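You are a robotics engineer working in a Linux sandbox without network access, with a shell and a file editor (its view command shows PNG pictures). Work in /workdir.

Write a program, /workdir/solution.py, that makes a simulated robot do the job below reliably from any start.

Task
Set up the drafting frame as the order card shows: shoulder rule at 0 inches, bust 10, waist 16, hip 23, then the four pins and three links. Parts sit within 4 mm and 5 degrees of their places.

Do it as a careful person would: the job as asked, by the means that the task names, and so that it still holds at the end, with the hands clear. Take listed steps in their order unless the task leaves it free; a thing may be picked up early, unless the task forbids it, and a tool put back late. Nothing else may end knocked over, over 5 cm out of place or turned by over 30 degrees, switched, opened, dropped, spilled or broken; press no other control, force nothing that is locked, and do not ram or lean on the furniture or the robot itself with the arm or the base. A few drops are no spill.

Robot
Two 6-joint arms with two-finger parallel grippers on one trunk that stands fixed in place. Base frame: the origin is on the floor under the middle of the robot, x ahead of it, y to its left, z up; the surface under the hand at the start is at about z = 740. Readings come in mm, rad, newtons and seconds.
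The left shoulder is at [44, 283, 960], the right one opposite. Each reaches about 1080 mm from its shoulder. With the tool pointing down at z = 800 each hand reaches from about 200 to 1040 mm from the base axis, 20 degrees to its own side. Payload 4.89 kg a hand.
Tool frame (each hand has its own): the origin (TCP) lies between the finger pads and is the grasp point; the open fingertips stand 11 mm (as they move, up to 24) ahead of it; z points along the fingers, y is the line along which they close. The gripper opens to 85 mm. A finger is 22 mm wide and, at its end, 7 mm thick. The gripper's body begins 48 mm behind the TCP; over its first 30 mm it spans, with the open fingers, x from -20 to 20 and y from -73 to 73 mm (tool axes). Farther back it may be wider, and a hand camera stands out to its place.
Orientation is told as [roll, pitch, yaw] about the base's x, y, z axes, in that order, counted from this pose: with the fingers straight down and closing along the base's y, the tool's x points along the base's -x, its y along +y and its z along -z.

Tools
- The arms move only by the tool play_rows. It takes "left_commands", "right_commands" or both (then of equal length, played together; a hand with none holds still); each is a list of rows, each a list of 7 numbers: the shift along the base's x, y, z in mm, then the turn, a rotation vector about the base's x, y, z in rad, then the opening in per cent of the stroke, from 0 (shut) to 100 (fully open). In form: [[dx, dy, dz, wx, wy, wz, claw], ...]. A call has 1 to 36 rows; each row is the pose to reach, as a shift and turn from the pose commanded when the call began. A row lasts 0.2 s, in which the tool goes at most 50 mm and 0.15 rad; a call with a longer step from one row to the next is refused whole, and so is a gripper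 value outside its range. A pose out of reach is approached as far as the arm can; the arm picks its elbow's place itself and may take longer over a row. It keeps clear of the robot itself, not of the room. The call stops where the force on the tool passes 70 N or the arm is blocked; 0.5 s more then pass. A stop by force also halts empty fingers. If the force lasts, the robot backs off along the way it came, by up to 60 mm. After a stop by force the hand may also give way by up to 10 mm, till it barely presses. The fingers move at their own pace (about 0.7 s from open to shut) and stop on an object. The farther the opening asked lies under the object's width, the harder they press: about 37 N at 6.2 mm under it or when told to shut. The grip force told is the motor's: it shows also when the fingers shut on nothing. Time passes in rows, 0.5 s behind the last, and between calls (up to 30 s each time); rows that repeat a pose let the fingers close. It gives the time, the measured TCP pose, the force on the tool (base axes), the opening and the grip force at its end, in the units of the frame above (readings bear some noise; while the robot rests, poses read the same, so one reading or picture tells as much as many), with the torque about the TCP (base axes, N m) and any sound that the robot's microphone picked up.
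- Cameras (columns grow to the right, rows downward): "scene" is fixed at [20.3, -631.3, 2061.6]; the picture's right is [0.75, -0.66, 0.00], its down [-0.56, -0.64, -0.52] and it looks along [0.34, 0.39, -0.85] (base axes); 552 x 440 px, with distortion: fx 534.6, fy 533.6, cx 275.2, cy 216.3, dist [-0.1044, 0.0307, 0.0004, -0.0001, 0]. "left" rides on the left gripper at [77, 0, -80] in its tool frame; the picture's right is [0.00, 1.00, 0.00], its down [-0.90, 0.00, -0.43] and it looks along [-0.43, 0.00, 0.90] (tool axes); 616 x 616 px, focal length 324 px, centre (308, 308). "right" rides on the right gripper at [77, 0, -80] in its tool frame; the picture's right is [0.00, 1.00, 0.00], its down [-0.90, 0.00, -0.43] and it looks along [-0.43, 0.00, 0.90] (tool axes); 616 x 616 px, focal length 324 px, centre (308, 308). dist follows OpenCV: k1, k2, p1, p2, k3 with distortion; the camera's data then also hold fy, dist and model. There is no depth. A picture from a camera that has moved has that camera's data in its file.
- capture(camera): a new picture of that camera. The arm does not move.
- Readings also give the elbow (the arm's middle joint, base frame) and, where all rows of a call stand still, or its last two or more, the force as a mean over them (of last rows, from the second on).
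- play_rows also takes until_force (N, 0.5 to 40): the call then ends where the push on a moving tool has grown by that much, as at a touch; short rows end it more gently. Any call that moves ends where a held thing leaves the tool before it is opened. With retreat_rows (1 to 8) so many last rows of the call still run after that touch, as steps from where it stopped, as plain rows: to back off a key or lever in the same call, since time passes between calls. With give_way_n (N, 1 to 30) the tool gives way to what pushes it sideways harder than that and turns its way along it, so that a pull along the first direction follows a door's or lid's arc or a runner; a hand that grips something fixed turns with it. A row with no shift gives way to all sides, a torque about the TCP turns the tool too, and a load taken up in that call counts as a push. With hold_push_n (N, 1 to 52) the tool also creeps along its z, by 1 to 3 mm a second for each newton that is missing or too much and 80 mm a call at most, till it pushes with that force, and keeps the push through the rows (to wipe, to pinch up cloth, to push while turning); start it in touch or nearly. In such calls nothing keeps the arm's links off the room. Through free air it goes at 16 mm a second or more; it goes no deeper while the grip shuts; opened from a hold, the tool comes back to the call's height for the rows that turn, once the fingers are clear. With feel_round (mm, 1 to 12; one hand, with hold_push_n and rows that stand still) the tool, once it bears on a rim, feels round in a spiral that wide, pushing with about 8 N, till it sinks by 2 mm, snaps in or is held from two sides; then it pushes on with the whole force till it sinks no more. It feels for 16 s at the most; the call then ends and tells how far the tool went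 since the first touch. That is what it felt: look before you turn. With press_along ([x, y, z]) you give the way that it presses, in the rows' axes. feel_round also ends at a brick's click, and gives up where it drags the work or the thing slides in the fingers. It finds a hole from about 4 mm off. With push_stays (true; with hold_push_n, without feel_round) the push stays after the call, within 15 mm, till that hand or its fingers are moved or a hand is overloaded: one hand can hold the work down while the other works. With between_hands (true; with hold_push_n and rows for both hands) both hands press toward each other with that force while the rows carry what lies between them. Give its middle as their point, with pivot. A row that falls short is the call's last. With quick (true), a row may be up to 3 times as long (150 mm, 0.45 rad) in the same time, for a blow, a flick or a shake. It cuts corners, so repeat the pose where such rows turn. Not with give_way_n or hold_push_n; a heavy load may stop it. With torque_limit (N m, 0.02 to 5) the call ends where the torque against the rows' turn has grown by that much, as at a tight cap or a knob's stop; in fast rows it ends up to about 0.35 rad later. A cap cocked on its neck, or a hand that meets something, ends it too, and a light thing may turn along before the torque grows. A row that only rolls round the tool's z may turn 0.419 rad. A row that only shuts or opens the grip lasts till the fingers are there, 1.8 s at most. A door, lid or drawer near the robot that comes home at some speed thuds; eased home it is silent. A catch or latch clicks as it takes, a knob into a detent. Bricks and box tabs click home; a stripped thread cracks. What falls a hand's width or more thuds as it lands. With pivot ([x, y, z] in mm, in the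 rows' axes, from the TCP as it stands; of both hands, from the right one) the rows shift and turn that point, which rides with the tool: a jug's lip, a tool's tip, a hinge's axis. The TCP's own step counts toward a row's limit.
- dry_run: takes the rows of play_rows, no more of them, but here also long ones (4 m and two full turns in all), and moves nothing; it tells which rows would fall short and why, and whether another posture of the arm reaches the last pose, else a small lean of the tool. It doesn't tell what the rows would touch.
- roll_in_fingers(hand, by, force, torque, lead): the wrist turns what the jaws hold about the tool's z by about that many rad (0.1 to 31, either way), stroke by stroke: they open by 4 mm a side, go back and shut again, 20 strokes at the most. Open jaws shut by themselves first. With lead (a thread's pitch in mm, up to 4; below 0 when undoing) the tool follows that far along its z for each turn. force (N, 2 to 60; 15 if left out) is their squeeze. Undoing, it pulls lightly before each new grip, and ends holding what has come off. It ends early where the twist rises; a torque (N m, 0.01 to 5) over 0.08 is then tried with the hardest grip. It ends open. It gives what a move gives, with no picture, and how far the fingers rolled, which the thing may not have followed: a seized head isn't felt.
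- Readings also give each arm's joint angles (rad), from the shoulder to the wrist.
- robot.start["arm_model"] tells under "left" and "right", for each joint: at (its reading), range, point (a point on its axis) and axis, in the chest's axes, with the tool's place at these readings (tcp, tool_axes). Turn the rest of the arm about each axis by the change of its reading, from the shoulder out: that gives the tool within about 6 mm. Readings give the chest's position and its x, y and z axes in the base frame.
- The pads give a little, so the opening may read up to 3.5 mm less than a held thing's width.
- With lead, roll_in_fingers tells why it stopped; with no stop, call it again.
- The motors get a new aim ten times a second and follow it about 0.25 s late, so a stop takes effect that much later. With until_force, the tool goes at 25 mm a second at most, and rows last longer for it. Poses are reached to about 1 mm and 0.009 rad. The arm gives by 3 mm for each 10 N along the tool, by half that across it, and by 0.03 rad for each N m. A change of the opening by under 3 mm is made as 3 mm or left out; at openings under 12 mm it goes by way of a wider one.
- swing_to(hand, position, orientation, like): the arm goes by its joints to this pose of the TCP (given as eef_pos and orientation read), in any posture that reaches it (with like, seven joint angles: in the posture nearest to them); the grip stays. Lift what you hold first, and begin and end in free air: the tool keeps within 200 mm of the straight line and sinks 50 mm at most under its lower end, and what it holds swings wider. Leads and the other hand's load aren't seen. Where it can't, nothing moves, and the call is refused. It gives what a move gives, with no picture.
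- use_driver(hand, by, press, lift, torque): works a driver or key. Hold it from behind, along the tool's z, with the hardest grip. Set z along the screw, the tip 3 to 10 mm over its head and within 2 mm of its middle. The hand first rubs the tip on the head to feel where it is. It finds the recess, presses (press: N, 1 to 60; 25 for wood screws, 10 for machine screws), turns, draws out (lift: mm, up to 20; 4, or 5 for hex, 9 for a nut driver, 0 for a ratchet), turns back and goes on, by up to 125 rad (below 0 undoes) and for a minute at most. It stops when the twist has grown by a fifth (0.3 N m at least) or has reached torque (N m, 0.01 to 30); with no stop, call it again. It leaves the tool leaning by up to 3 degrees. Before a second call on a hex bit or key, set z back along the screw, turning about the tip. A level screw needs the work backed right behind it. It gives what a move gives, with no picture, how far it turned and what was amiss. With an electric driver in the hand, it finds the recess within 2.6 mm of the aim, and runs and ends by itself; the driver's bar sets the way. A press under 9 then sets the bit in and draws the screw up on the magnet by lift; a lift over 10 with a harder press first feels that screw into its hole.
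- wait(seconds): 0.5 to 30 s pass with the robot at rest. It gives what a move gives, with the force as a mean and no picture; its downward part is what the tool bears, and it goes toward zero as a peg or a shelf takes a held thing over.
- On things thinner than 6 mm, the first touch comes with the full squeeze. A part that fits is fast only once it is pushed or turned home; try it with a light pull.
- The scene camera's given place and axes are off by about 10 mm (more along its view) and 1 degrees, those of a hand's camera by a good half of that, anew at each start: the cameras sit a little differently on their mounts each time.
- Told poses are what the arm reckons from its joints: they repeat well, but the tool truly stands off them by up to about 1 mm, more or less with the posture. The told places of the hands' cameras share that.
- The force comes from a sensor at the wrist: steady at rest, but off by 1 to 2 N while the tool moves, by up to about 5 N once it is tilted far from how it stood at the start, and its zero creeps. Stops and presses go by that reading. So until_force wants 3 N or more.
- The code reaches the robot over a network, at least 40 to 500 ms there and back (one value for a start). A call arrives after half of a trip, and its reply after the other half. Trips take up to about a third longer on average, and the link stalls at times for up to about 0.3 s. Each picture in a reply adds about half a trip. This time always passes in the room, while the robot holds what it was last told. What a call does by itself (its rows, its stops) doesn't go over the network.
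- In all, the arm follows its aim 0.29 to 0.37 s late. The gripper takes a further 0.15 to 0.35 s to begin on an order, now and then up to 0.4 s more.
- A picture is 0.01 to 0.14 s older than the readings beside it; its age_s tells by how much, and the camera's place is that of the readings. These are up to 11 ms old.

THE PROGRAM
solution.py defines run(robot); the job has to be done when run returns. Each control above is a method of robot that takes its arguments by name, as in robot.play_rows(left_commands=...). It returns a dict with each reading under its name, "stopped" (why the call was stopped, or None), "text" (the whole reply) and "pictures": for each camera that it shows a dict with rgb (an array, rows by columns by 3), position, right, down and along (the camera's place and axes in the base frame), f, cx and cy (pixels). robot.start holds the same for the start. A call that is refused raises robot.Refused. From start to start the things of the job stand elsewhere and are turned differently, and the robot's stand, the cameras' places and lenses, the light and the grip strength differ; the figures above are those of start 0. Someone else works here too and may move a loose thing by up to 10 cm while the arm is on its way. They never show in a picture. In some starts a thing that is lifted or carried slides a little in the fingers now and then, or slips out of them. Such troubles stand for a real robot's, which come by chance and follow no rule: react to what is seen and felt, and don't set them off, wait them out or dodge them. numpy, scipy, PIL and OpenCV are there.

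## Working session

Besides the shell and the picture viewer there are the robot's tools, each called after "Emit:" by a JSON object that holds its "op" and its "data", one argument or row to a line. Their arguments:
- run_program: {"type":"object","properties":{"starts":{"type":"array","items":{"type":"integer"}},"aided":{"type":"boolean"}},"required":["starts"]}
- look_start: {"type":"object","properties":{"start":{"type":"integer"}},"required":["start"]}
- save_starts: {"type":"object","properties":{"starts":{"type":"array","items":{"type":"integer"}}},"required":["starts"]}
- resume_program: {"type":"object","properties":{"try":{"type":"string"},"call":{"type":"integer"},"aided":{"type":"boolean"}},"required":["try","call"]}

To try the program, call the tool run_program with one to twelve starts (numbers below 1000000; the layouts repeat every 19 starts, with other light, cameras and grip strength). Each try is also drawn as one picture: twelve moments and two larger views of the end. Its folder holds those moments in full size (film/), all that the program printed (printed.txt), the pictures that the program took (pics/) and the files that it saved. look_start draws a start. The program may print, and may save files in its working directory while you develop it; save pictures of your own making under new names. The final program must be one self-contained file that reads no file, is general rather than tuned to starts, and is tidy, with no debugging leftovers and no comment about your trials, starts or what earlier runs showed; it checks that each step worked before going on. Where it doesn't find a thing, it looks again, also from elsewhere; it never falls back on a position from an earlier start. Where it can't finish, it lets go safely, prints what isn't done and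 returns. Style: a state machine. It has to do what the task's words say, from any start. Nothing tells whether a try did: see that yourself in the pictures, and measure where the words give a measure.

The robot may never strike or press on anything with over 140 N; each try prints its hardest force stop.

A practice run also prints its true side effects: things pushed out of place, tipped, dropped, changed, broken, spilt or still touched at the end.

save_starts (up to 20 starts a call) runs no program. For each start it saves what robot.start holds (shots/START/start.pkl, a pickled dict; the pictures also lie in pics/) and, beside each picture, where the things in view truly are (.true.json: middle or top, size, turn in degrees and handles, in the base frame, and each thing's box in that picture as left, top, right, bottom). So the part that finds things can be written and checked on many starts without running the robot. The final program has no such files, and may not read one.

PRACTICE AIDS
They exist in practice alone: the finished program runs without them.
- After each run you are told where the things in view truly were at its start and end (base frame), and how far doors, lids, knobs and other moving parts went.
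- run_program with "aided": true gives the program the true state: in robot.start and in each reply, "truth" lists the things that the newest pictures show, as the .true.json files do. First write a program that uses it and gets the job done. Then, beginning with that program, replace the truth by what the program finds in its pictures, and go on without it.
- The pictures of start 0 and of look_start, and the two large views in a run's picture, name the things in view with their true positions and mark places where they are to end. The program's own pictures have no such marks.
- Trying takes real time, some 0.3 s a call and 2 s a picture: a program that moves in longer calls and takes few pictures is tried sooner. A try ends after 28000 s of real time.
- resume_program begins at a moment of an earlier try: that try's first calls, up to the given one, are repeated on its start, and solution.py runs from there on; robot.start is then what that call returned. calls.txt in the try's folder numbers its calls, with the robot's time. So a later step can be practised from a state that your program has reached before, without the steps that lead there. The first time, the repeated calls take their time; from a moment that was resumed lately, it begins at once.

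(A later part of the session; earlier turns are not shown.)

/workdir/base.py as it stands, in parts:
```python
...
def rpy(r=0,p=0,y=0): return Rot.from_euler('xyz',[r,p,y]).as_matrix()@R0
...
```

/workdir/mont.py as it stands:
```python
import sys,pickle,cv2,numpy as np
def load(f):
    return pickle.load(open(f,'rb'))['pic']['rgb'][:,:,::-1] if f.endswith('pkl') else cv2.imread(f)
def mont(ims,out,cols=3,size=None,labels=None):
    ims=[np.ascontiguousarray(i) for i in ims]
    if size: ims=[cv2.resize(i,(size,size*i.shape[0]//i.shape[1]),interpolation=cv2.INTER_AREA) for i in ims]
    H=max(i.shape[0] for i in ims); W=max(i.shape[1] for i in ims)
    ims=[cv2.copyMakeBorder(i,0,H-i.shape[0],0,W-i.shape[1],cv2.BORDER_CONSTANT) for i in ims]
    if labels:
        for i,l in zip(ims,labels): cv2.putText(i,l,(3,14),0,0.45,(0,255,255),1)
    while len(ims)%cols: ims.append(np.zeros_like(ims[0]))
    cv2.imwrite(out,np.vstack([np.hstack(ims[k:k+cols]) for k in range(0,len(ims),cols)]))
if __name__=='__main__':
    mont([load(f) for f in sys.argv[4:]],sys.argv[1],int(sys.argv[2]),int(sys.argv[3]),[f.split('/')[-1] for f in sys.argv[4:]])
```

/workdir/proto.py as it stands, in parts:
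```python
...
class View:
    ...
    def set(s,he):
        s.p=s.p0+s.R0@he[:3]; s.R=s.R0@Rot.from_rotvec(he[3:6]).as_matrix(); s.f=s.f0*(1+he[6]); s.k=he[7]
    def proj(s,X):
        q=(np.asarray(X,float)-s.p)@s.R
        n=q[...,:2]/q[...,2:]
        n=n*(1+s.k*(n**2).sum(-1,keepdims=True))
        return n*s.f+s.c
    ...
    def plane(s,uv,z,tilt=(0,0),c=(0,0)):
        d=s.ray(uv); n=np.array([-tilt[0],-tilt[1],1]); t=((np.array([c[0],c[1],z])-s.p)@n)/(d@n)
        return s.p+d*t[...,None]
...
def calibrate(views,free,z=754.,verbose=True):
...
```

View /workdir/tmp/a.png

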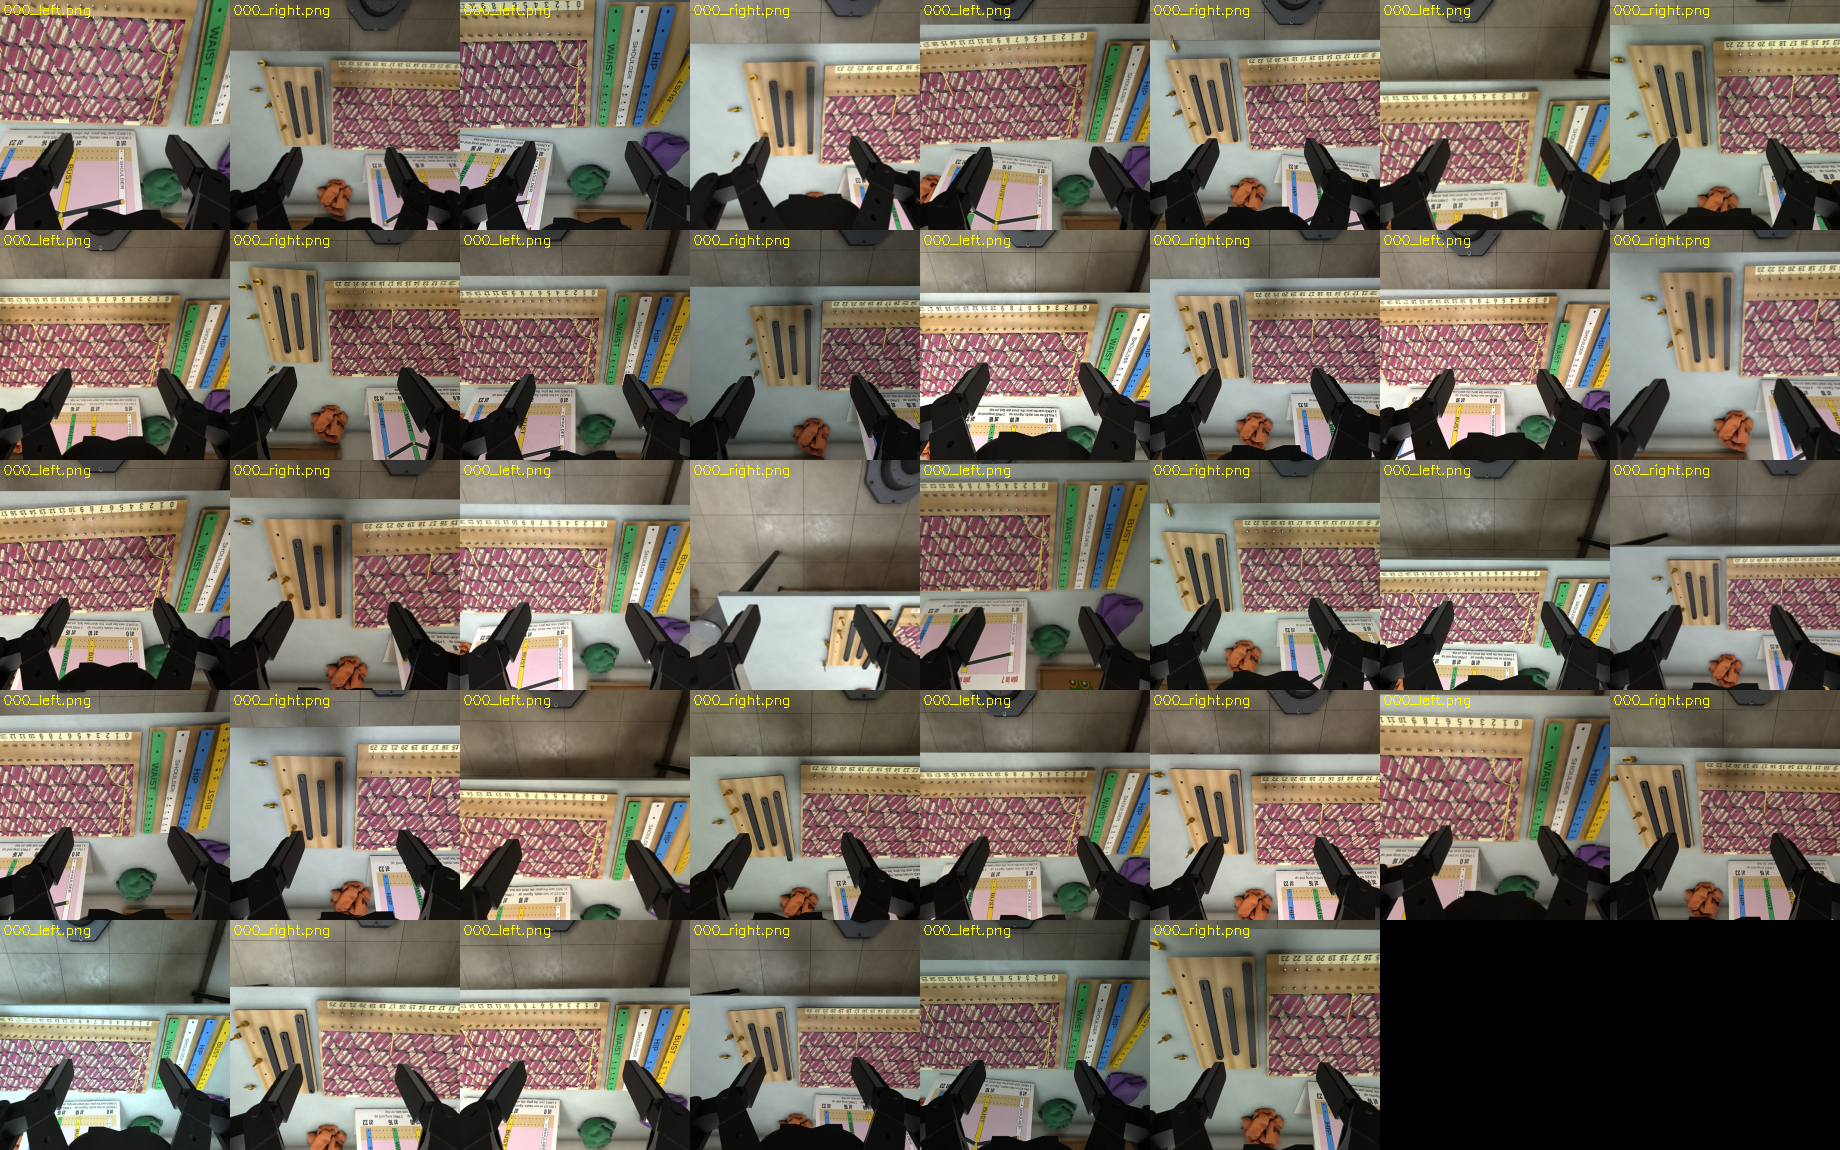

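```bash
cd /workdir && cat > m5.py <<'EOF'
from proto import *
from base import rpy
import glob
st=pickle.load(open('shots/0/start.pkl','rb'))
def fk(m,q):
    T=np.eye(4)
    for a,p,d in zip(m['axis'],m['point'],np.array(q)-m['at']):
        R=Rot.from_rotvec(np.array(a)*d).as_matrix(); S=np.eye(4); S[:3,:3]=R; S[:3,3]=p-R@p; T=T@S
    E=np.eye(4); E[:3,:3]=np.array(m['tool_axes']).T; E[:3,3]=m['tcp']
    return T@E
for h in ('left','right'):
  for f in sorted(glob.glob(f'runs/003_start0/cal_{h}*.pkl'))+[f'runs/003_start0/grip_{h}_0.pkl']:
    d=pickle.load(open(f,'rb')); v=View(d['pic']); r=d['r']
    R=rpy(*r[h+'_orientation']); p=np.array(r[h+'_eef_pos'])
    T=fk(st['arm_model'][h],r[h+'_joint angles'])
    print(h,(v.p-p)@R,Rot.from_matrix((R.T@v.R)@Rot.from_euler('ZX',[90,0],degrees=True).as_matrix().T).as_rotvec(degrees=True), 'fk',T[:3,3]+[0,0,960]-p, d['capkeys'] if f.endswith('t_0.pkl') else '',d['pic']['age_s'])
for s in range(19):
    r=pickle.load(open(f'shots/{s}/start.pkl','rb'))
    o=[]
    for h in ('left','right'):
        v=View(r['pictures'][h]); R=rpy(*r[h+'_orientation']); p=np.array(r[h+'_eef_pos'])
        m=r['arm_model'][h]
        o+=[(v.p-p)@R, np.array(m['tcp'])+r['chest position']-p]
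    print(s,*o)
EOF
python3 m5.py
```

```text
left [ 76.915   0.37  -80.382] [  0.002 -25.508  -0.061] fk [-0.576 -0.04   0.382] ['stopped', 'text', 'taken', 'truth', 'pictures'] 0.028
left [ 76.325   0.6   -80.45 ] [  0.049 -25.495   0.011] fk [ 0.133 -0.294  0.198]  0.032
left [ 76.594  -0.094 -80.458] [  0.123 -25.487  -0.033] fk [ 0.626 -0.027  0.208]  0.045
left [ 76.477   0.092 -80.45 ] [  0.044 -25.557   0.001] fk [ 0.076 -0.243 -0.185]  0.046
left [ 76.659   0.671 -80.254] [ -0.018 -25.461  -0.001] fk [0.052 0.624 0.009]  0.036
left [ 77.221   0.421 -80.055] [ -0.051 -25.537   0.013] fk [-0.098  0.063  0.015]  0.04
left [ 76.2     0.203 -80.5  ] [  0.065 -25.43    0.028] fk [ 0.588 -0.734  0.784]  0.03
left [ 76.54    0.147 -80.253] [ -0.037 -25.525  -0.03 ] fk [ 0.417 -0.732  0.025] ['stopped', 'text', 'taken', 'truth', 'pictures'] 0.051
right [ 77.419  -0.608 -80.772] [  0.029 -25.519   0.003] fk [-0.636  0.027 -0.574] ['stopped', 'text', 'taken', 'truth', 'pictures'] 0.026
right [ 76.956  -0.601 -80.955] [  0.038 -25.456  -0.015] fk [-0.214  0.439  0.382]  0.053
right [ 76.624  -0.484 -80.866] [ -0.068 -25.476  -0.027] fk [-0.421  0.189  0.213]  0.023
right [ 76.855  -0.614 -80.77 ] [ -0.045 -25.496  -0.025] fk [-0.531  0.834 -0.198]  0.027
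right [ 77.615  -0.646 -80.323] [  0.097 -25.495  -0.027] fk [ 0.251 -0.282  0.169]  0.051
right [ 77.896  -0.174 -80.372] [  0.016 -25.465   0.012] fk [-0.261 -0.047  0.104]  0.031
right [ 76.962  -1.038 -80.948] [  0.03  -25.475  -0.073] fk [-0.322  0.413 -0.573]  0.035
right [ 76.641  -0.685 -80.655] [  0.073 -25.469  -0.016] fk [ 0.562 -0.482  0.397] ['stopped', 'text', 'taken', 'truth', 'pictures'] 0.05
0 [ 76.3   0.4 -80.4] [ 0.1 -0.3 -0.1] [ 76.839  -0.9   -80.654] [-0.2 -0.2 -0.2]
1 [ 76.3  -0.3 -80.3] [ 0.2 -0.4 -0.1] [ 77.601  -0.545 -81.2  ] [ 0.  -0.3  0. ]
2 [ 77.2  -0.7 -80.3] [ 0.  -0.1 -0.2] [ 77.3   0.7 -81. ] [ 0.1 -0.1  0. ]
3 [ 77.2  -0.4 -80.6] [ 0.2 -0.5  0.2] [ 76.798   0.954 -80.8  ] [ 0.1 -0.4  0.1]
4 [ 77.44    0.155 -80.155] [ 0.  -0.4  0.2] [ 76.139   0.1   -80.452] [-0.2 -0.7  0. ]
5 [ 77.2   0.3 -80.3] [ 0.1 -0.3  0.2] [ 76.   -0.1 -80.8] [-0.1  0.   0.3]
6 [ 77.5   0.  -79.8] [-0.2 -0.3 -0.1] [ 77.101  -0.808 -81.099] [ 0.1 -0.6  0. ]
7 [ 77.499   0.455 -80.3  ] [ 0.2 -0.3  0. ] [ 76.1    -0.148 -80.6  ] [ 0.1 -0.3 -0.1]
8 [ 77.3  -0.6 -80.3] [-0.2 -0.2 -0.1] [ 77.238   0.419 -81.055] [ 0.  -0.2 -0.2]
9 [ 77.4    0.18 -80.4 ] [ 0.2 -0.6 -0.1] [ 76.    0.4 -80.9] [-0.1 -0.4  0.1]
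10 [ 76.899   0.754 -80.3  ] [-0.2  0.2  0.1] [ 76.5  -0.6 -80.5] [0.2 0.  0. ]
11 [ 77.199  -0.454 -80.   ] [ 0.2 -0.2 -0.2] [ 77.2   0.2 -80.6] [ 0.3 -0.3 -0.2]
12 [ 76.12   -0.161 -80.276] [-0.  -0.2  0. ] [ 77.7     0.055 -80.8  ] [ 0.  -0.1  0. ]
13 [ 77.1  -0.9 -80.4] [ 0.2 -0.1 -0.1] [ 77.    1.1 -81. ] [ 0.4  0.1 -0.1]
14 [ 76.9   0.7 -80.3] [-0.1  0.1  0.2] [ 76.5  -0.7 -80.8] [ 0.2 -0.1  0.1]
15 [ 77.2   0.5 -80.3] [0.  0.  0.2] [ 76.3   0.  -80.7] [ 0.1 -0.2  0.2]
16 [ 76.399   0.453 -80.2  ] [-0.2 -0.2  0.1] [ 76.9  -1.  -80.9] [-0.2 -0.3  0.2]
17 [ 76.401  -0.647 -80.6  ] [ 0.2 -0.3  0.1] [ 77.738  -0.006 -81.056] [-0.1 -0.3  0.1]
18 [ 77.1  -0.6 -80.5] [-0.3 -0.1  0.3] [ 77.    0.8 -80.8] [-0.1  0.1  0.1]
```

```bash
cd /workdir && cat > m6.py <<'EOF'
from proto import *
from base import rpy
for h in ('left','right'):
  for w in (-1,-0.5,0,0.5,1):
    views=[]
    for k in range(7):
        d=pickle.load(open(f'runs/003_start0/cal_{h}_{k}.pkl','rb')); v=View(d['pic']); r=d['r']
        R=rpy(*r[h+'_orientation']); p=np.array(r[h+'_eef_pos'])
        v.p0=v.p0*(1-w)+w*(p+R@[77,0,-80.5]); v.set(np.zeros(8)); views.append(v)
    import io,contextlib
    s=io.StringIO()
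    with contextlib.redirect_stdout(s): calibrate(views,[0,1,2,3,4,5,8,9,10])
    print(h,w,s.getvalue().splitlines()[-1])
EOF
python3 m6.py
```

```text
left -1 960 t [-4.98   5.937  3.724] rot deg [ 0.062  0.027 -0.941] f,k [0. 0.] [754.677   0.001   0.002] res [0.472 0.882]
left -0.5 967 t [-4.643  5.94   4.421] rot deg [ 0.091 -0.055 -0.796] f,k [0. 0.] [754.569   0.002   0.001] res [0.337 0.628]
left 0 963 t [-4.441  6.081  4.995] rot deg [ 0.155 -0.1   -0.695] f,k [0. 0.] [754.405   0.001   0.   ] res [0.21  0.424]
left 0.5 967 t [-4.372  6.321  5.295] rot deg [ 0.237 -0.11  -0.644] f,k [0. 0.] [754.313  -0.     -0.   ] res [0.156 0.316]
left 1 966 t [-4.273  6.519  5.614] rot deg [ 0.307 -0.135 -0.553] f,k [0. 0.] [754.14   -0.001  -0.   ] res [0.228 0.441]
right -1 959 t [  1.227 -10.013  -7.659] rot deg [-0.253  0.088  0.507] f,k [0. 0.] [755.514   0.006  -0.   ] res [0.387 0.683]
right -0.5 969 t [ 0.984 -9.711 -7.708] rot deg [-0.166  0.136  0.323] f,k [0. 0.] [755.349   0.005  -0.001] res [0.27  0.495]
right 0 969 t [ 0.822 -9.454 -7.782] rot deg [-0.088  0.166  0.116] f,k [0. 0.] [755.15    0.004  -0.002] res [0.188 0.355]
right 0.5 962 t [ 0.686 -9.231 -7.852] rot deg [-0.019  0.189 -0.115] f,k [0. 0.] [754.962   0.002  -0.003] res [0.18  0.322]
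right 1 969 t [ 0.453 -9.038 -8.021] rot deg [ 0.042  0.234 -0.274] f,k [0. 0.] [754.791   0.001  -0.004] res [0.276 0.46 ]
```

```bash
cd /workdir && cat > m7.py <<'EOF'
from proto import *
import json
st={}
for s in range(19):
    r=pickle.load(open(f'shots/{s}/start.pkl','rb'))
    T=json.load(open(f'shots/{s}/pics/000_scene.true.json'))['things']
    for h in ('left','right'):
        v=View(r['pictures'][h]); f=cv2.GaussianBlur(v.rgb.astype(np.float32),(0,0),0.8)+6
        a=np.log(f[...,0]/f[...,1]); b=np.log(f[...,2]/f[...,1]); l=f.mean(-1)
        def region(c,yaw,sx,sy):
            U,W=np.meshgrid(np.arange(-sx,sx,1.),np.arange(-sy,sy,1.)); y=np.radians(yaw)
            X=np.stack([c[0]+np.cos(y)*U-np.sin(y)*W,c[1]+np.sin(y)*U+np.cos(y)*W,0*U+c[2]],-1).reshape(-1,3)
            uv=v.proj(X).round().astype(int); ok=(uv>=0).all(1)&(uv[:,0]<616)&(uv[:,1]<335)
            uv=uv[ok]; return np.stack([a[uv[:,1],uv[:,0]],b[uv[:,1],uv[:,0]],l[uv[:,1],uv[:,0]]],1)
        def add(n,P,key,q):
            if len(P)<1500: return
            k=key(P); P=P[k>=np.percentile(k,q)]; st.setdefault(n,[]).append(np.median(P,0))
        for t in T:
            n=t['name']; c=t['centre']
            if n=='drafting board':
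                P=region([c[0]+40,c[1],754],t['yaw'],280,100); add('cloth',P,lambda P:P[:,0]+P[:,1],50)
                P=region([c[0]-125,c[1],754],t['yaw'],280,10); add('wood',P,lambda P:P[:,0],0)
                P=region([c[0]-200,c[1],740],t['yaw'],280,12); add('table',P,lambda P:P[:,2],30)
                P=region([c[0]-166,c[1],754],t['yaw'],280,22); add('strip',P,lambda P:P[:,2]*(1-P[:,1]),85)
            if 'rule' in n and 'board' not in n:
                P=region(c,t['yaw'],30,150)
                add(n,P,{'w':lambda P:P[:,2],'g':lambda P:-P[:,0]-P[:,1],'b':lambda P:P[:,1]-P[:,0],'y':lambda P:-P[:,1]}[n[0]],60)
            if n=='long link': add('link',region(c,t['yaw'],120,25),lambda P:-P[:,2],65)
            if n=='link board': add('linkwood',region(c,t['yaw'],70,140),lambda P:P[:,0],40)
            if n=='width pin': add('pin',region(c,0,28,28),lambda P:-P[:,1],93)
for n,L in st.items():
    L=np.array(L); print(n.ljust(20),len(L),*[np.percentile(L[:,k],[0,10,50,90,100]).round(2) for k in range(3)])
EOF
python3 m7.py
```

```text
cloth                32 [0.52 0.53 0.56 0.61 0.65] [0.13 0.15 0.18 0.21 0.26] [ 75.64  88.83 104.2  127.51 132.07]
wood                 37 [0.04 0.16 0.19 0.22 0.25] [-0.44 -0.42 -0.34 -0.29 -0.25] [100.24 117.5  137.59 172.61 184.79]
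white shoulder rule  18 [-0.08 -0.02  0.02  0.06  0.06] [-0.1  -0.09 -0.07 -0.04 -0.  ] [153.26 158.27 213.46 246.1  255.77]
green waist rule     18 [-0.82 -0.79 -0.72 -0.66 -0.65] [-0.61 -0.6  -0.53 -0.45 -0.41] [ 68.75  75.11  92.09 121.81 141.27]
table                35 [-0.18 -0.09 -0.05 -0.01  0.05] [-0.14 -0.08 -0.04 -0.01  0.02] [ 90.91 142.71 173.87 209.6  238.25]
strip                36 [-0.07 -0.01  0.02  0.05  0.07] [-0.28 -0.26 -0.23 -0.17 -0.04] [169.52 187.78 218.95 245.39 249.76]
pin                  50 [0.17 0.21 0.28 0.42 0.49] [-1.54 -1.49 -1.22 -0.98 -0.41] [ 53.85  61.15  71.29  90.59 135.74]
link                 18 [-0.06 -0.05 -0.02  0.02  0.05] [-0.05 -0.04  0.01  0.04  0.04] [47.57 60.34 75.3  86.68 90.44]
linkwood             18 [0.13 0.14 0.16 0.2  0.22] [-0.37 -0.37 -0.32 -0.28 -0.27] [100.72 126.03 138.78 151.76 170.06]
yellow bust rule     10 [0.06 0.14 0.21 0.23 0.24] [-1.68 -1.63 -1.54 -1.49 -1.39] [ 87.09  88.94 106.57 155.57 159.49]
blue hip rule        16 [-0.7  -0.66 -0.58 -0.54 -0.52] [0.35 0.36 0.39 0.43 0.44] [ 84.93  85.58 115.39 142.51 165.94]
```

```bash
mkdir -p /workdir/src && cd /workdir/src && cat > a_geometry.py <<'EOF'
"""Set up the drafting frame: four rules on their studs, four pins, three links.

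Lengths are in mm and angles in rad.  A pose is a 4 x 4 matrix in the base frame.
The board's own x runs along the rules, away from the robot; its y runs to the left.
"""
import itertools
from collections import namedtuple

import cv2
import numpy as np
from scipy.optimize import least_squares
from scipy.spatial.transform import Rotation

INCH = 25.4
DEGREE = np.pi / 180

# The order card: each rule's inch mark on the board and the hole that takes its pin,
# then the links with the rules that they join and the layer in which they lie.
RULE_ORDER = (("shoulder", 0, 7), ("bust", 10, 9), ("waist", 16, 7), ("hip", 23, 10))
LINK_ORDER = (("long", "shoulder", "bust", 0), ("medium", "waist", "hip", 0),
              ("short", "bust", "waist", 1))

NOMINAL_TABLE = 740.0
BOARD_SIZE = (355.0, 665.0, 14.0)
CLOTH_X, CLOTH_Y = (-95.4, 174.5), (-325.5, 314.6)
SCALE_X, SCALE_Y = (-175.5, -157.4), (-304.8, 304.8)
STUD_X, STUD_HEIGHT = (-146.4, -108.3), 15.0
RULE_SIZE = (327.0, 32.0, 10.0)
RULE_STUD_HOLES = (-153.8, -115.7)
RULE_PIN_HOLES = {n: -103.0 + n * INCH for n in range(5, 11)}
HOLE_RADIUS = 3.2
LINK_WIDTH, LINK_HEIGHT, LINK_OVERHANG = 20.0, 9.0, 14.0
PIN_SHORT, PIN_COLLAR, PIN_LONG, PIN_RADIUS = 14.5, 5.5, 28.5, 8.0
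RULE_TRAY_SIZE, LINK_TRAY_SIZE = (350.0, 230.0, 12.0), (310.0, 190.0, 16.0)
LINK_TRAY_HOLES = [(x, -68.0) for x in (-120.0, -60.0, 0.0, 60.0)]


# ------------------------------------------------------------------ poses

def shift(x=0.0, y=0.0, z=0.0):
    pose = np.eye(4)
    pose[:3, 3] = x, y, z
    return pose


def twist(step):
    """The pose made of a shift and a rotation vector."""
    pose = shift(*step[:3])
    pose[:3, :3] = cv2.Rodrigues(np.array(step[3:], float))[0]
    return pose


def spin(axis, angle):
    return twist([0, 0, 0] + [angle * (axis == name) for name in "xyz"])


def inverse(pose):
    back = np.eye(4)
    back[:3, :3] = pose[:3, :3].T
    back[:3, 3] = -pose[:3, 3] @ pose[:3, :3]
    return back


def moved(pose, points):
    return np.asarray(points, float) @ pose[:3, :3].T + pose[:3, 3]


def place_of(pose):
    return pose[:3, 3].copy()


def placed_at(pose, point):
    """The same orientation at another place."""
    pose = pose.copy()
    pose[:3, 3] = point
    return pose


def raised(pose, height):
    return shift(z=height) @ pose


def turn_between(first, second):
    return Rotation.from_matrix(second[:3, :3] @ first[:3, :3].T).as_rotvec()


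def blend(first, second, share):
    turn = twist([0, 0, 0, *(share * turn_between(first, second))])
    return placed_at(turn @ first, (1 - share) * place_of(first) + share * place_of(second))


def heading(pose):
    return np.arctan2(pose[1, 0], pose[0, 0])


def levelled(pose):
    return shift(*place_of(pose)) @ spin("z", heading(pose))


def wrapped(angle):
    return (angle + np.pi) % (2 * np.pi) - np.pi


def unit(vectors):
    return vectors / np.maximum(np.linalg.norm(vectors, axis=-1, keepdims=True), 1e-9)


def distance(first, second):
    return float(np.linalg.norm(place_of(first) - place_of(second)))


def ramp(value, zero, one):
    return np.clip((value - zero) / (one - zero), 0, 1)


def station_y(inches):
    return (11.5 - inches) * INCH


Box = namedtuple("Box", "pose half")


def depth_outside(boxes, points, wider=0.0):
    """How far each point lies outside the nearest box (below 0 inside one)."""
    least = np.full(len(points), 1e3)
    for box in boxes:
        local = (points - box.pose[:3, 3]) @ box.pose[:3, :3]
        grown = box.half + wider * (np.abs(box.pose[2, :3]) < 0.7)
        least = np.minimum(least, (np.abs(local) - grown).max(axis=1))
    return least


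def hidden_by(boxes, eye, points):
    """Which points cannot be seen from the eye because a box is in between."""
    ends = points - 1.5 * unit(points - eye)
    hidden = np.zeros(len(points), bool)
    for box in boxes:
        back = inverse(box.pose)
        start = moved(back, eye)
        way = moved(back, ends) - start
        way[np.abs(way) < 1e-9] = 1e-9
        low, high = (-box.half - start) / way, (box.half - start) / way
        enter, leave = np.minimum(low, high).max(axis=1), np.maximum(low, high).min(axis=1)
        hidden |= (enter < leave) & (enter < 1) & (leave > 0)
    return hidden


# ------------------------------------------------------------------ the hand

DOWN = np.diag([-1.0, 1.0, -1.0, 1.0])
CAMERA_MOUNT = shift(76.8, 0, -80.5) @ spin("y", -25.5 * DEGREE) @ spin("z", np.pi / 2)
FULL_GAP = 85.0
PAD_HALF = 11.0


def pointing_down(yaw=0.0, lean=0.0):
    """A tool orientation; with a lean above 0 the fingers point away from the camera."""
    return spin("z", yaw) @ spin("y", -lean) @ DOWN


def fingertip(gap):
    """How far the fingertips stand ahead of the TCP."""
    return float(np.interp(gap, (0, 16, 32, 51, 68, 85), (23.7, 24.0, 23.3, 21.0, 17.0, 10.8)))


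def frustum(front, back):
    """The corners of a solid between two rectangles, each (x from, x to, y from, y to, z)."""
    return np.array([[[(x, y, face[4]) for y in face[2:4]] for x in face[:2]]
                     for face in (front, back)], float)


def hand_solids(gap):
    """The hand as convex solids in the tool frame, each with the room that it should keep."""
    tip, pad = fingertip(gap), gap / 2
    elbow_y, elbow_z = np.interp(gap, (0, 32, 85), (61, 67, 68)), np.interp(gap, (0, 32, 85), (-62, -72, -90))
    finger = [
        (frustum((-11, 11, pad, pad + 7, tip), (-11, 11, pad, pad + 7, tip - 38)), 0.8),
        (frustum((-11, 11, pad + 7, pad + 12, tip - 6), (-11, 11, pad + 7, pad + 14, tip - 40)), 1.0),
        (frustum((-15, 15, pad + 1, pad + 20, tip - 36), (-16, 16, pad + 1, pad + 33, tip - 46)), 3.0),
        (frustum((-19, 19, pad + 1, pad + 33, tip - 46), (-19, 19, 5, elbow_y, elbow_z)), 4.0),
    ]
    body = [
        (frustum((-19, 19, -22, 22, -46), (-19, 19, -42, 42, -85)), 4.0),
        (frustum((-38, 38, -16, 16, -100), (-42, 42, -18, 18, -290)), 5.0),
        (frustum((-16, 16, -38, 38, -100), (-18, 18, -42, 42, -290)), 5.0),
        (frustum((-55, -30, -20, 20, -80), (-55, -30, -20, 20, -120)), 5.0),
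        (frustum((62, 92, -18, 18, -82), (62, 100, -18, 18, -114)), 6.0),
    ]
    return finger + [(corners * (1, -1, 1), room) for corners, room in finger] + body


def surface_points(corners, spacing):
    """Points all over the faces of an eight-cornered solid."""
    points, on_face = corners, np.zeros((1, 1, 1), bool)
    for axis in range(3):
        first, last = np.take(points, [0], axis), np.take(points, [1], axis)
        count = int(np.linalg.norm(last - first, axis=-1).max() / spacing) + 2
        share = np.linspace(0, 1, count).reshape([-1 if k == axis else 1 for k in range(4)])
        points = first + share * (last - first)
        on_face = on_face | (share[..., 0] % 1 == 0)
    return points[on_face]


@functools.lru_cache(maxsize=None)
def hand_points(gap):
    """Points on the hand in the tool frame, and the room that each should keep."""
    groups = [(surface_points(corners, 6.0 if room < 2 else 13.0), room)
              for corners, room in hand_solids(gap)]
    return (np.vstack([points for points, _ in groups]),
            np.concatenate([np.full(len(points), room) for points, room in groups]))

EOF
sed -i 's/^import itertools/import functools\nimport itertools/' a_geometry.py
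cat > b_vision.py <<'EOF'

# ------------------------------------------------------------------ colours

def chroma(rgb):
    """Red and blue against green, as log ratios, which light and shade leave alone."""
    logs = np.log(np.asarray(rgb, np.float32) + 6)
    return logs[..., 0] - logs[..., 1], logs[..., 2] - logs[..., 1]


def is_cloth(rgb):
    red, blue = chroma(rgb)
    return ramp(red, 0.25, 0.4) * ramp(blue, -0.05, 0.05) * ramp(red - blue, 0.05, 0.2)


def is_wood(rgb):
    red, blue = chroma(rgb)
    return ramp(red - blue, 0.2, 0.35) * ramp(blue, -0.08, -0.18) * ramp(blue, -1.1, -0.85)


def is_green(rgb):
    red, blue = chroma(rgb)
    return ramp(red, -0.25, -0.45) * ramp(blue, -0.1, -0.25)


def is_blue(rgb):
    red, blue = chroma(rgb)
    return ramp(red, -0.2, -0.35) * ramp(blue, 0.1, 0.25)


def is_yellow(rgb):
    red, blue = chroma(rgb)
    return ramp(blue, -0.65, -0.95) * ramp(red, -0.15, 0.0) * ramp(red, 0.75, 0.6)


def is_grey(rgb):
    red, blue = chroma(rgb)
    return ramp(np.abs(red) + np.abs(blue), 0.4, 0.25)


def is_white(image):
    """Grey and brighter than the rest of the picture's grey."""
    grey, light = is_grey(image), image.min(axis=-1)
    usual = np.median(light[(grey > 0.5) & (light >= np.median(light))], overwrite_input=True)
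    return grey * ramp(light / np.nan_to_num(usual, nan=255.0), 0.5, 1.5)


def is_dark(image):
    """Grey and much darker than the picture as a whole."""
    red = image[..., 0]
    return is_grey(image) * ramp(red / max(np.percentile(red, 70), 1.0), 0.72, 0.52)


def is_tray(image):
    """Anything that is not the bare table."""
    return np.maximum(1 - is_grey(image), is_dark(image))


# An edge test takes the colours just inside and just outside an edge and tells how well they fit.

def brighter_inside(inner, outer):
    return ramp((inner.min(axis=-1) + 10) / (outer.min(axis=-1) + 10), 1.02, 1.15)


def darker_inside(inner, outer):
    return ramp((outer.max(axis=-1) + 10) / (inner.max(axis=-1) + 10), 1.05, 1.25)


def link_edge(inner, outer):
    return darker_inside(inner, outer) * (0.3 + 0.7 * is_grey(inner))


def any_edge(inner, outer):
    return np.ones(inner.shape[:-1])


def cloth_edge(inner, outer):
    return is_wood(outer) * (1 - 0.9 * is_wood(inner))


def edge_of(colour):
    return lambda inner, outer: colour(inner) * (1 - 0.8 * colour(outer))


# ------------------------------------------------------------------ pictures

class View:
    """A picture with its camera's pose and a mask of the hand that carries the camera."""

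    def __init__(self, picture, gap=None):
        self.image = cv2.GaussianBlur(picture["rgb"].astype(np.float32), (0, 0), 0.7)
        axes = np.column_stack([picture["right"], picture["down"], picture["along"]])
        self.told = shift(*picture["position"])
        self.told[:3, :3] = Rotation.from_matrix(axes).as_matrix()
        self.focal = picture["f"]
        self.centre = np.array([picture["cx"], picture["cy"]]) - 0.5
        self.gap = gap
        self.remount(np.eye(4), margin=40)

    def remount(self, correction, margin=4):
        """Correct the told camera pose, and mask the hand with a margin in pixels."""
        self.pose = self.told @ correction
        self.eye = place_of(self.pose)
        self.tool = self.told @ inverse(CAMERA_MOUNT)
        hand = np.zeros(self.image.shape[:2], np.uint8)
        for corners, _ in hand_solids(self.gap) if self.gap is not None else ():
            pixels, depth = self.project(moved(self.tool, corners.reshape(-1, 3)))
            if depth.min() > 8:
                cv2.fillConvexPoly(hand, cv2.convexHull(pixels.round().astype(np.int32)), 1)
        self.open = 1 - cv2.dilate(hand, np.ones((2 * margin + 1,) * 2, np.uint8))
        self.open[:3] = self.open[-3:] = self.open[:, :3] = self.open[:, -3:] = 0

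    def project(self, points):
        """The pixels of points, and their depths."""
        local = (points - self.eye) @ self.pose[:3, :3]
        depth = local[..., 2]
        pixels = local[..., :2] / np.maximum(depth, 1.0)[..., None] * self.focal + self.centre
        return np.clip(pixels, -2e4, 2e4), depth

    def on_level(self, pixels, height, pose=None):
        """Where the rays through pixels meet a level plane."""
        pose = self.pose if pose is None else pose
        flat = (np.asarray(pixels, float) - self.centre) / self.focal
        rays = np.concatenate([flat, np.ones_like(flat[..., :1])], axis=-1) @ pose[:3, :3].T
        return pose[:3, 3] + rays * ((height - pose[2, 3]) / rays[..., 2])[..., None]

    def sees(self, points):
        pixels, depth = self.project(points)
        return (depth > 10) & (sampled(self.open, pixels[None], cv2.INTER_NEAREST)[0] > 0)


def sampled(image, pixels, how=cv2.INTER_LINEAR):
    return cv2.remap(image, pixels.astype(np.float32), None, how)


class Chart:
    """A level rectangle of the table, on which pictures are laid flat; rows run along x."""

    def __init__(self, centre, half, step):
        self.step = step
        self.corner = np.asarray(centre, float) - (half[0], half[1], 0)
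        rows, columns = np.meshgrid(np.arange(int(2 * half[0] / step)),
                                    np.arange(int(2 * half[1] / step)), indexing="ij")
        self.points = self.point(rows, columns)

    def point(self, row, column):
        return self.corner + self.step * np.stack([row, column, 0 * row], axis=-1)

    def lay(self, view, image):
        pixels, depth = view.project(self.points)
        seen = (sampled(view.open, pixels, cv2.INTER_NEAREST) > 0) & (depth > 10)
        return sampled(image, pixels), seen

    def merge(self, views, colour):
        """The mean of a colour test over the views, and where any of them looked."""
        total = count = 0.0
        for view in views:
            value, seen = self.lay(view, colour(view.image).astype(np.float32))
            total, count = total + value * seen, count + seen
        return (total / np.maximum(count, 1)).astype(np.float32), (count > 0).astype(np.float32)


def find_rectangles(chart, value, seen, size, angles, count=1, band=9.0):
    """Places where a rectangle of this size stands out in a chart: (score, pose), best first."""
    length, width, rim = (max(1, int(round(mm / chart.step))) for mm in (size[0], size[1], band))
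    layers = np.dstack([value * seen, seen])
    side = int(np.hypot(*value.shape)) + 1
    middle = (np.array(value.shape[::-1]) - 1) / 2
    found = []
    for angle in angles:
        cos, sin = np.cos(angle), np.sin(angle)
        to_chart = np.array([[cos, sin, 0.0], [-sin, cos, 0.0]])
        to_chart[:, 2] = middle - to_chart[:, :2] @ (side / 2, side / 2)
        turned = cv2.warpAffine(layers, to_chart, (side, side),
                                flags=cv2.INTER_LINEAR | cv2.WARP_INVERSE_MAP)

        def mean_over(rows, columns):
            sums = cv2.blur(turned, (columns, rows), borderType=cv2.BORDER_CONSTANT)
            return sums[..., 0] / np.maximum(sums[..., 1], 0.1), sums[..., 1]

        inside, covered = mean_over(length - 1, width - 1)
        flank, cap = mean_over(length, rim)[0], mean_over(rim, width)[0]
        flanks = [np.roll(flank, way * ((width + rim) // 2 + 1), axis=1) for way in (-1, 1)]
        caps = [np.roll(cap, way * ((length + rim) // 2 + 1), axis=0) for way in (-1, 1)]
        score = (inside - 0.25 * (sum(flanks) + sum(caps))) * ramp(covered, 0.2, 0.9)
        for _ in range(count):
            _, best, _, (column, row) = cv2.minMaxLoc(score)
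            x, y = to_chart @ (column, row, 1)
            found.append((best, shift(*chart.point(y, x)) @ spin("z", angle)))
            score[max(row - length // 2, 0):row + length // 2,
                  max(column - width // 2, 0):column + width // 2 + 1] = 0
    kept = []
    for score, pose in sorted(found, key=lambda item: -item[0]):
        offsets = [np.abs(place_of(inverse(other) @ pose)[:2]) for _, other in kept]
        if len(kept) < count and all((offset > (size[0] / 2, 0.75 * size[1])).any() for offset in offsets):
            kept.append((score, pose))
    return kept


# ------------------------------------------------------------------ camera calibration

def cloth_matches(views, chart, half, search):
    """Pixel pairs (view, pixel, other view, pixel) that show the same spot of the cloth."""
    maps = []
    for view in views:
        image, seen = chart.lay(view, cv2.GaussianBlur(view.image, (0, 0), 0.8 * chart.step))
        cloth = cv2.morphologyEx((is_cloth(image) > 0.5).astype(np.uint8), cv2.MORPH_CLOSE,
                                 np.ones((int(32 / chart.step) | 1,) * 2, np.uint8))
        usable = cv2.erode(cloth * seen, np.ones((2 * half + 1,) * 2, np.uint8), borderValue=0)
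        light = np.log(image[..., 1] + 10)
        light -= cv2.GaussianBlur(light, (0, 0), 6 / chart.step)
        maps.append((cv2.GaussianBlur(light, (0, 0), 0.8 / chart.step), usable))
    wide = half + search
    spots = itertools.product(*(range(wide, n - wide, int(26 / chart.step)) for n in chart.points.shape[:2]))
    pairs = []
    for (row, column), (a, b) in itertools.product(spots, itertools.combinations(range(len(views)), 2)):
        if not (maps[a][1][row, column] and maps[b][1][row, column]):
            continue
        patch = maps[a][0][row - half:row + half + 1, column - half:column + half + 1]
        window = maps[b][0][row - wide:row + wide + 1, column - wide:column + wide + 1]
        match = cv2.matchTemplate(window, patch, cv2.TM_CCOEFF_NORMED)
        _, best, _, (j, i) = cv2.minMaxLoc(match)
        if best < 0.6 or not (0 < i < 2 * search and 0 < j < 2 * search):
            continue
        top = match[i - 1:i + 2, j - 1:j + 2].astype(float)
        slope = np.array([top[2, 1] - top[0, 1], top[1, 2] - top[1, 0]]) / 2
        mixed = (top[2, 2] + top[0, 0] - top[0, 2] - top[2, 0]) / 4
        curve = [[top[2, 1] + top[0, 1] - 2 * best, mixed], [mixed, top[1, 2] + top[1, 0] - 2 * best]]
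        fine = np.clip(-np.linalg.lstsq(curve, slope, rcond=None)[0], -1, 1)
        other = chart.point(row + i - search + fine[0], column + j - search + fine[1])
        pairs.append((a, *views[a].project(chart.points[row, column])[0], b, *views[b].project(other)[0]))
    return np.array(pairs).reshape(-1, 6)


def calibrate(views, spot):
    """How a hand's camera really sits, from views of the cloth around a spot.

    Returns the correction of its told pose, the cloth's height and the error left in mm.
    """
    unknowns = np.array([0, 0, 0, 0, 0, 0, spot[2]], float)

    def misfit(values, pairs):
        ends = np.zeros((2, len(pairs), 3))
        for number, view in enumerate(views):
            pose = view.told @ twist(values[:6])
            for end in (0, 1):
                own = pairs[:, 3 * end] == number
                ends[end, own] = view.on_level(pairs[own, 3 * end + 1:3 * end + 3], values[6], pose)
        return (ends[0] - ends[1])[:, :2].ravel()

    for step, half, search in ((1.5, 16, 22), (0.7, 20, 6), (0.5, 24, 3)):
        pairs = cloth_matches(views, Chart((*spot[:2], unknowns[6]), (200, 220), step), half, search)
        if len(pairs) < 40:
            return np.eye(4), spot[2], np.inf
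        for scale in (6 * step, 2 * step, 0.5 * step):
            unknowns = least_squares(misfit, unknowns, loss="cauchy", f_scale=scale, args=(pairs,),
                                     x_scale=[1, 1, 1, 0.005, 0.005, 0.005, 1]).x
        for view in views:
            view.remount(twist(unknowns[:6]))
    error = np.median(np.hypot(*misfit(unknowns, pairs).reshape(-1, 2).T))
    return twist(unknowns[:6]), unknowns[6], error


# ------------------------------------------------------------------ shapes and their outlines

Edge = namedtuple("Edge", "name points tangents outward test")


def flat_edge(name, points, outward, height, test):
    """An edge in a plane of constant z, from its points and outward directions in that plane."""
    points, outward = np.asarray(points, float), np.asarray(outward, float)
    outward = np.column_stack([np.broadcast_to(outward, points.shape), np.zeros(len(points))])
    return Edge(name, np.column_stack([points, np.full(len(points), height)]),
                np.cross([0, 0, 1], outward), outward, test)


def line_edge(name, start, end, outward, height, test, spacing=3.0):
    count = max(int(np.hypot(end[0] - start[0], end[1] - start[1]) / spacing), 2)
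    return flat_edge(name, np.linspace(start, end, count), outward, height, test)


def hole_edge(name, x, y, height, test, stretch=0.0):
    angles = (np.arange(14) + 0.25) * 2 * np.pi / 14
    outward = np.column_stack([np.cos(angles), np.sin(angles)])
    points = (x, y) + HOLE_RADIUS * outward + np.sign(outward) * (stretch, 0)
    return flat_edge(name, points, outward, height, test)


class Slab:
    """A flat part, its origin in its middle, with marks such as holes on its top."""

    def __init__(self, size, colour, test, marks, corner=3.5, use_foot=True):
        self.half = np.array(size) / 2
        self.colour, self.marks, self.use_foot = colour, marks, use_foot
        x, y, z = self.half
        self.rims = []
        for way in (-1, 1):
            self.rims += [
                line_edge("side", (corner - x, way * y), (x - corner, way * y), (0, way), z, test),
                line_edge("end", (way * x, corner - y), (way * x, y - corner), (way, 0), z, test, y / 9)]

    def edges(self, view, pose):
        """The edges that the view shows: the foot of a rim where its wall faces the camera."""
        eye = moved(inverse(pose), view.eye)
        shown = list(self.marks)
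        for rim in self.rims:
            facing = unit(eye - rim.points[0]) @ rim.outward[0]
            if facing < 0.02:
                shown.append(rim)
            elif self.use_foot:
                shown.append(rim._replace(points=rim.points * (1, 1, -1)))
        return shown

    def boxes(self, pose):
        return [Box(pose, self.half)]


class BoardShape:
    """The drafting board, its origin in the middle of its top: the scale strip and the cloth."""

    def __init__(self, ticks):
        (near, far), (right, left) = SCALE_X, SCALE_Y
        self.marks = [line_edge("scale", (far, right + 2), (far, left - 2), (1, 0), 0, brighter_inside),
                      line_edge("cloth", (CLOTH_X[0], CLOTH_Y[0]), (CLOTH_X[0], CLOTH_Y[1]), (-1, 0), 0, cloth_edge)]
        for way, scale_y, cloth_y in zip((-1, 1), SCALE_Y, CLOTH_Y):
            self.marks += [
                line_edge("scale", (near + 2, scale_y), (far - 2, scale_y), (0, way), 0, brighter_inside, 1.0),
                line_edge("cloth", (CLOTH_X[0], cloth_y), (CLOTH_X[1] - 15, cloth_y), (0, way), 0, cloth_edge)]
            if ticks:
                points = [(far - back, station_y(inch) + 0.7 * way)
                          for inch in range(24) for back in (0.9, 1.5, 2.1, 2.7)]
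                self.marks.append(flat_edge("ticks", points, (0, way), 0, darker_inside))

    def edges(self, view, pose):
        return self.marks


class PinShape:
    """A pin, its origin in the middle of its collar and its z along its long end."""

    half = np.array([PIN_RADIUS, PIN_RADIUS, PIN_LONG])
    colour = staticmethod(is_yellow)

    def __init__(self):
        angles = np.arange(24) * np.pi / 12
        profiles = (((-PIN_SHORT, 1.5), (2 - PIN_SHORT, 3), (-PIN_COLLAR, 3)),
                    ((-PIN_COLLAR, PIN_RADIUS), (PIN_COLLAR, PIN_RADIUS)),
                    ((PIN_COLLAR, 3), (PIN_LONG - 4.5, 3), (PIN_LONG, 1)))
        self.solids = [np.array([(radius * np.cos(a), radius * np.sin(a), z)
                                 for z, radius in profile for a in angles]) for profile in profiles]

    def hulls(self, view, pose):
        """For each of its three pieces, the corners of the outline: (points, pixels)."""
        hulls = []
        for points in self.solids:
            pixels = view.project(moved(pose, points))[0].astype(np.float32)
            order = cv2.convexHull(pixels, returnPoints=False).ravel()
            hulls.append((points[order], pixels[order]))
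        return hulls

    def edges(self, view, pose):
        hulls = self.hulls(view, pose)
        eye = moved(inverse(pose), view.eye)
        shown = []
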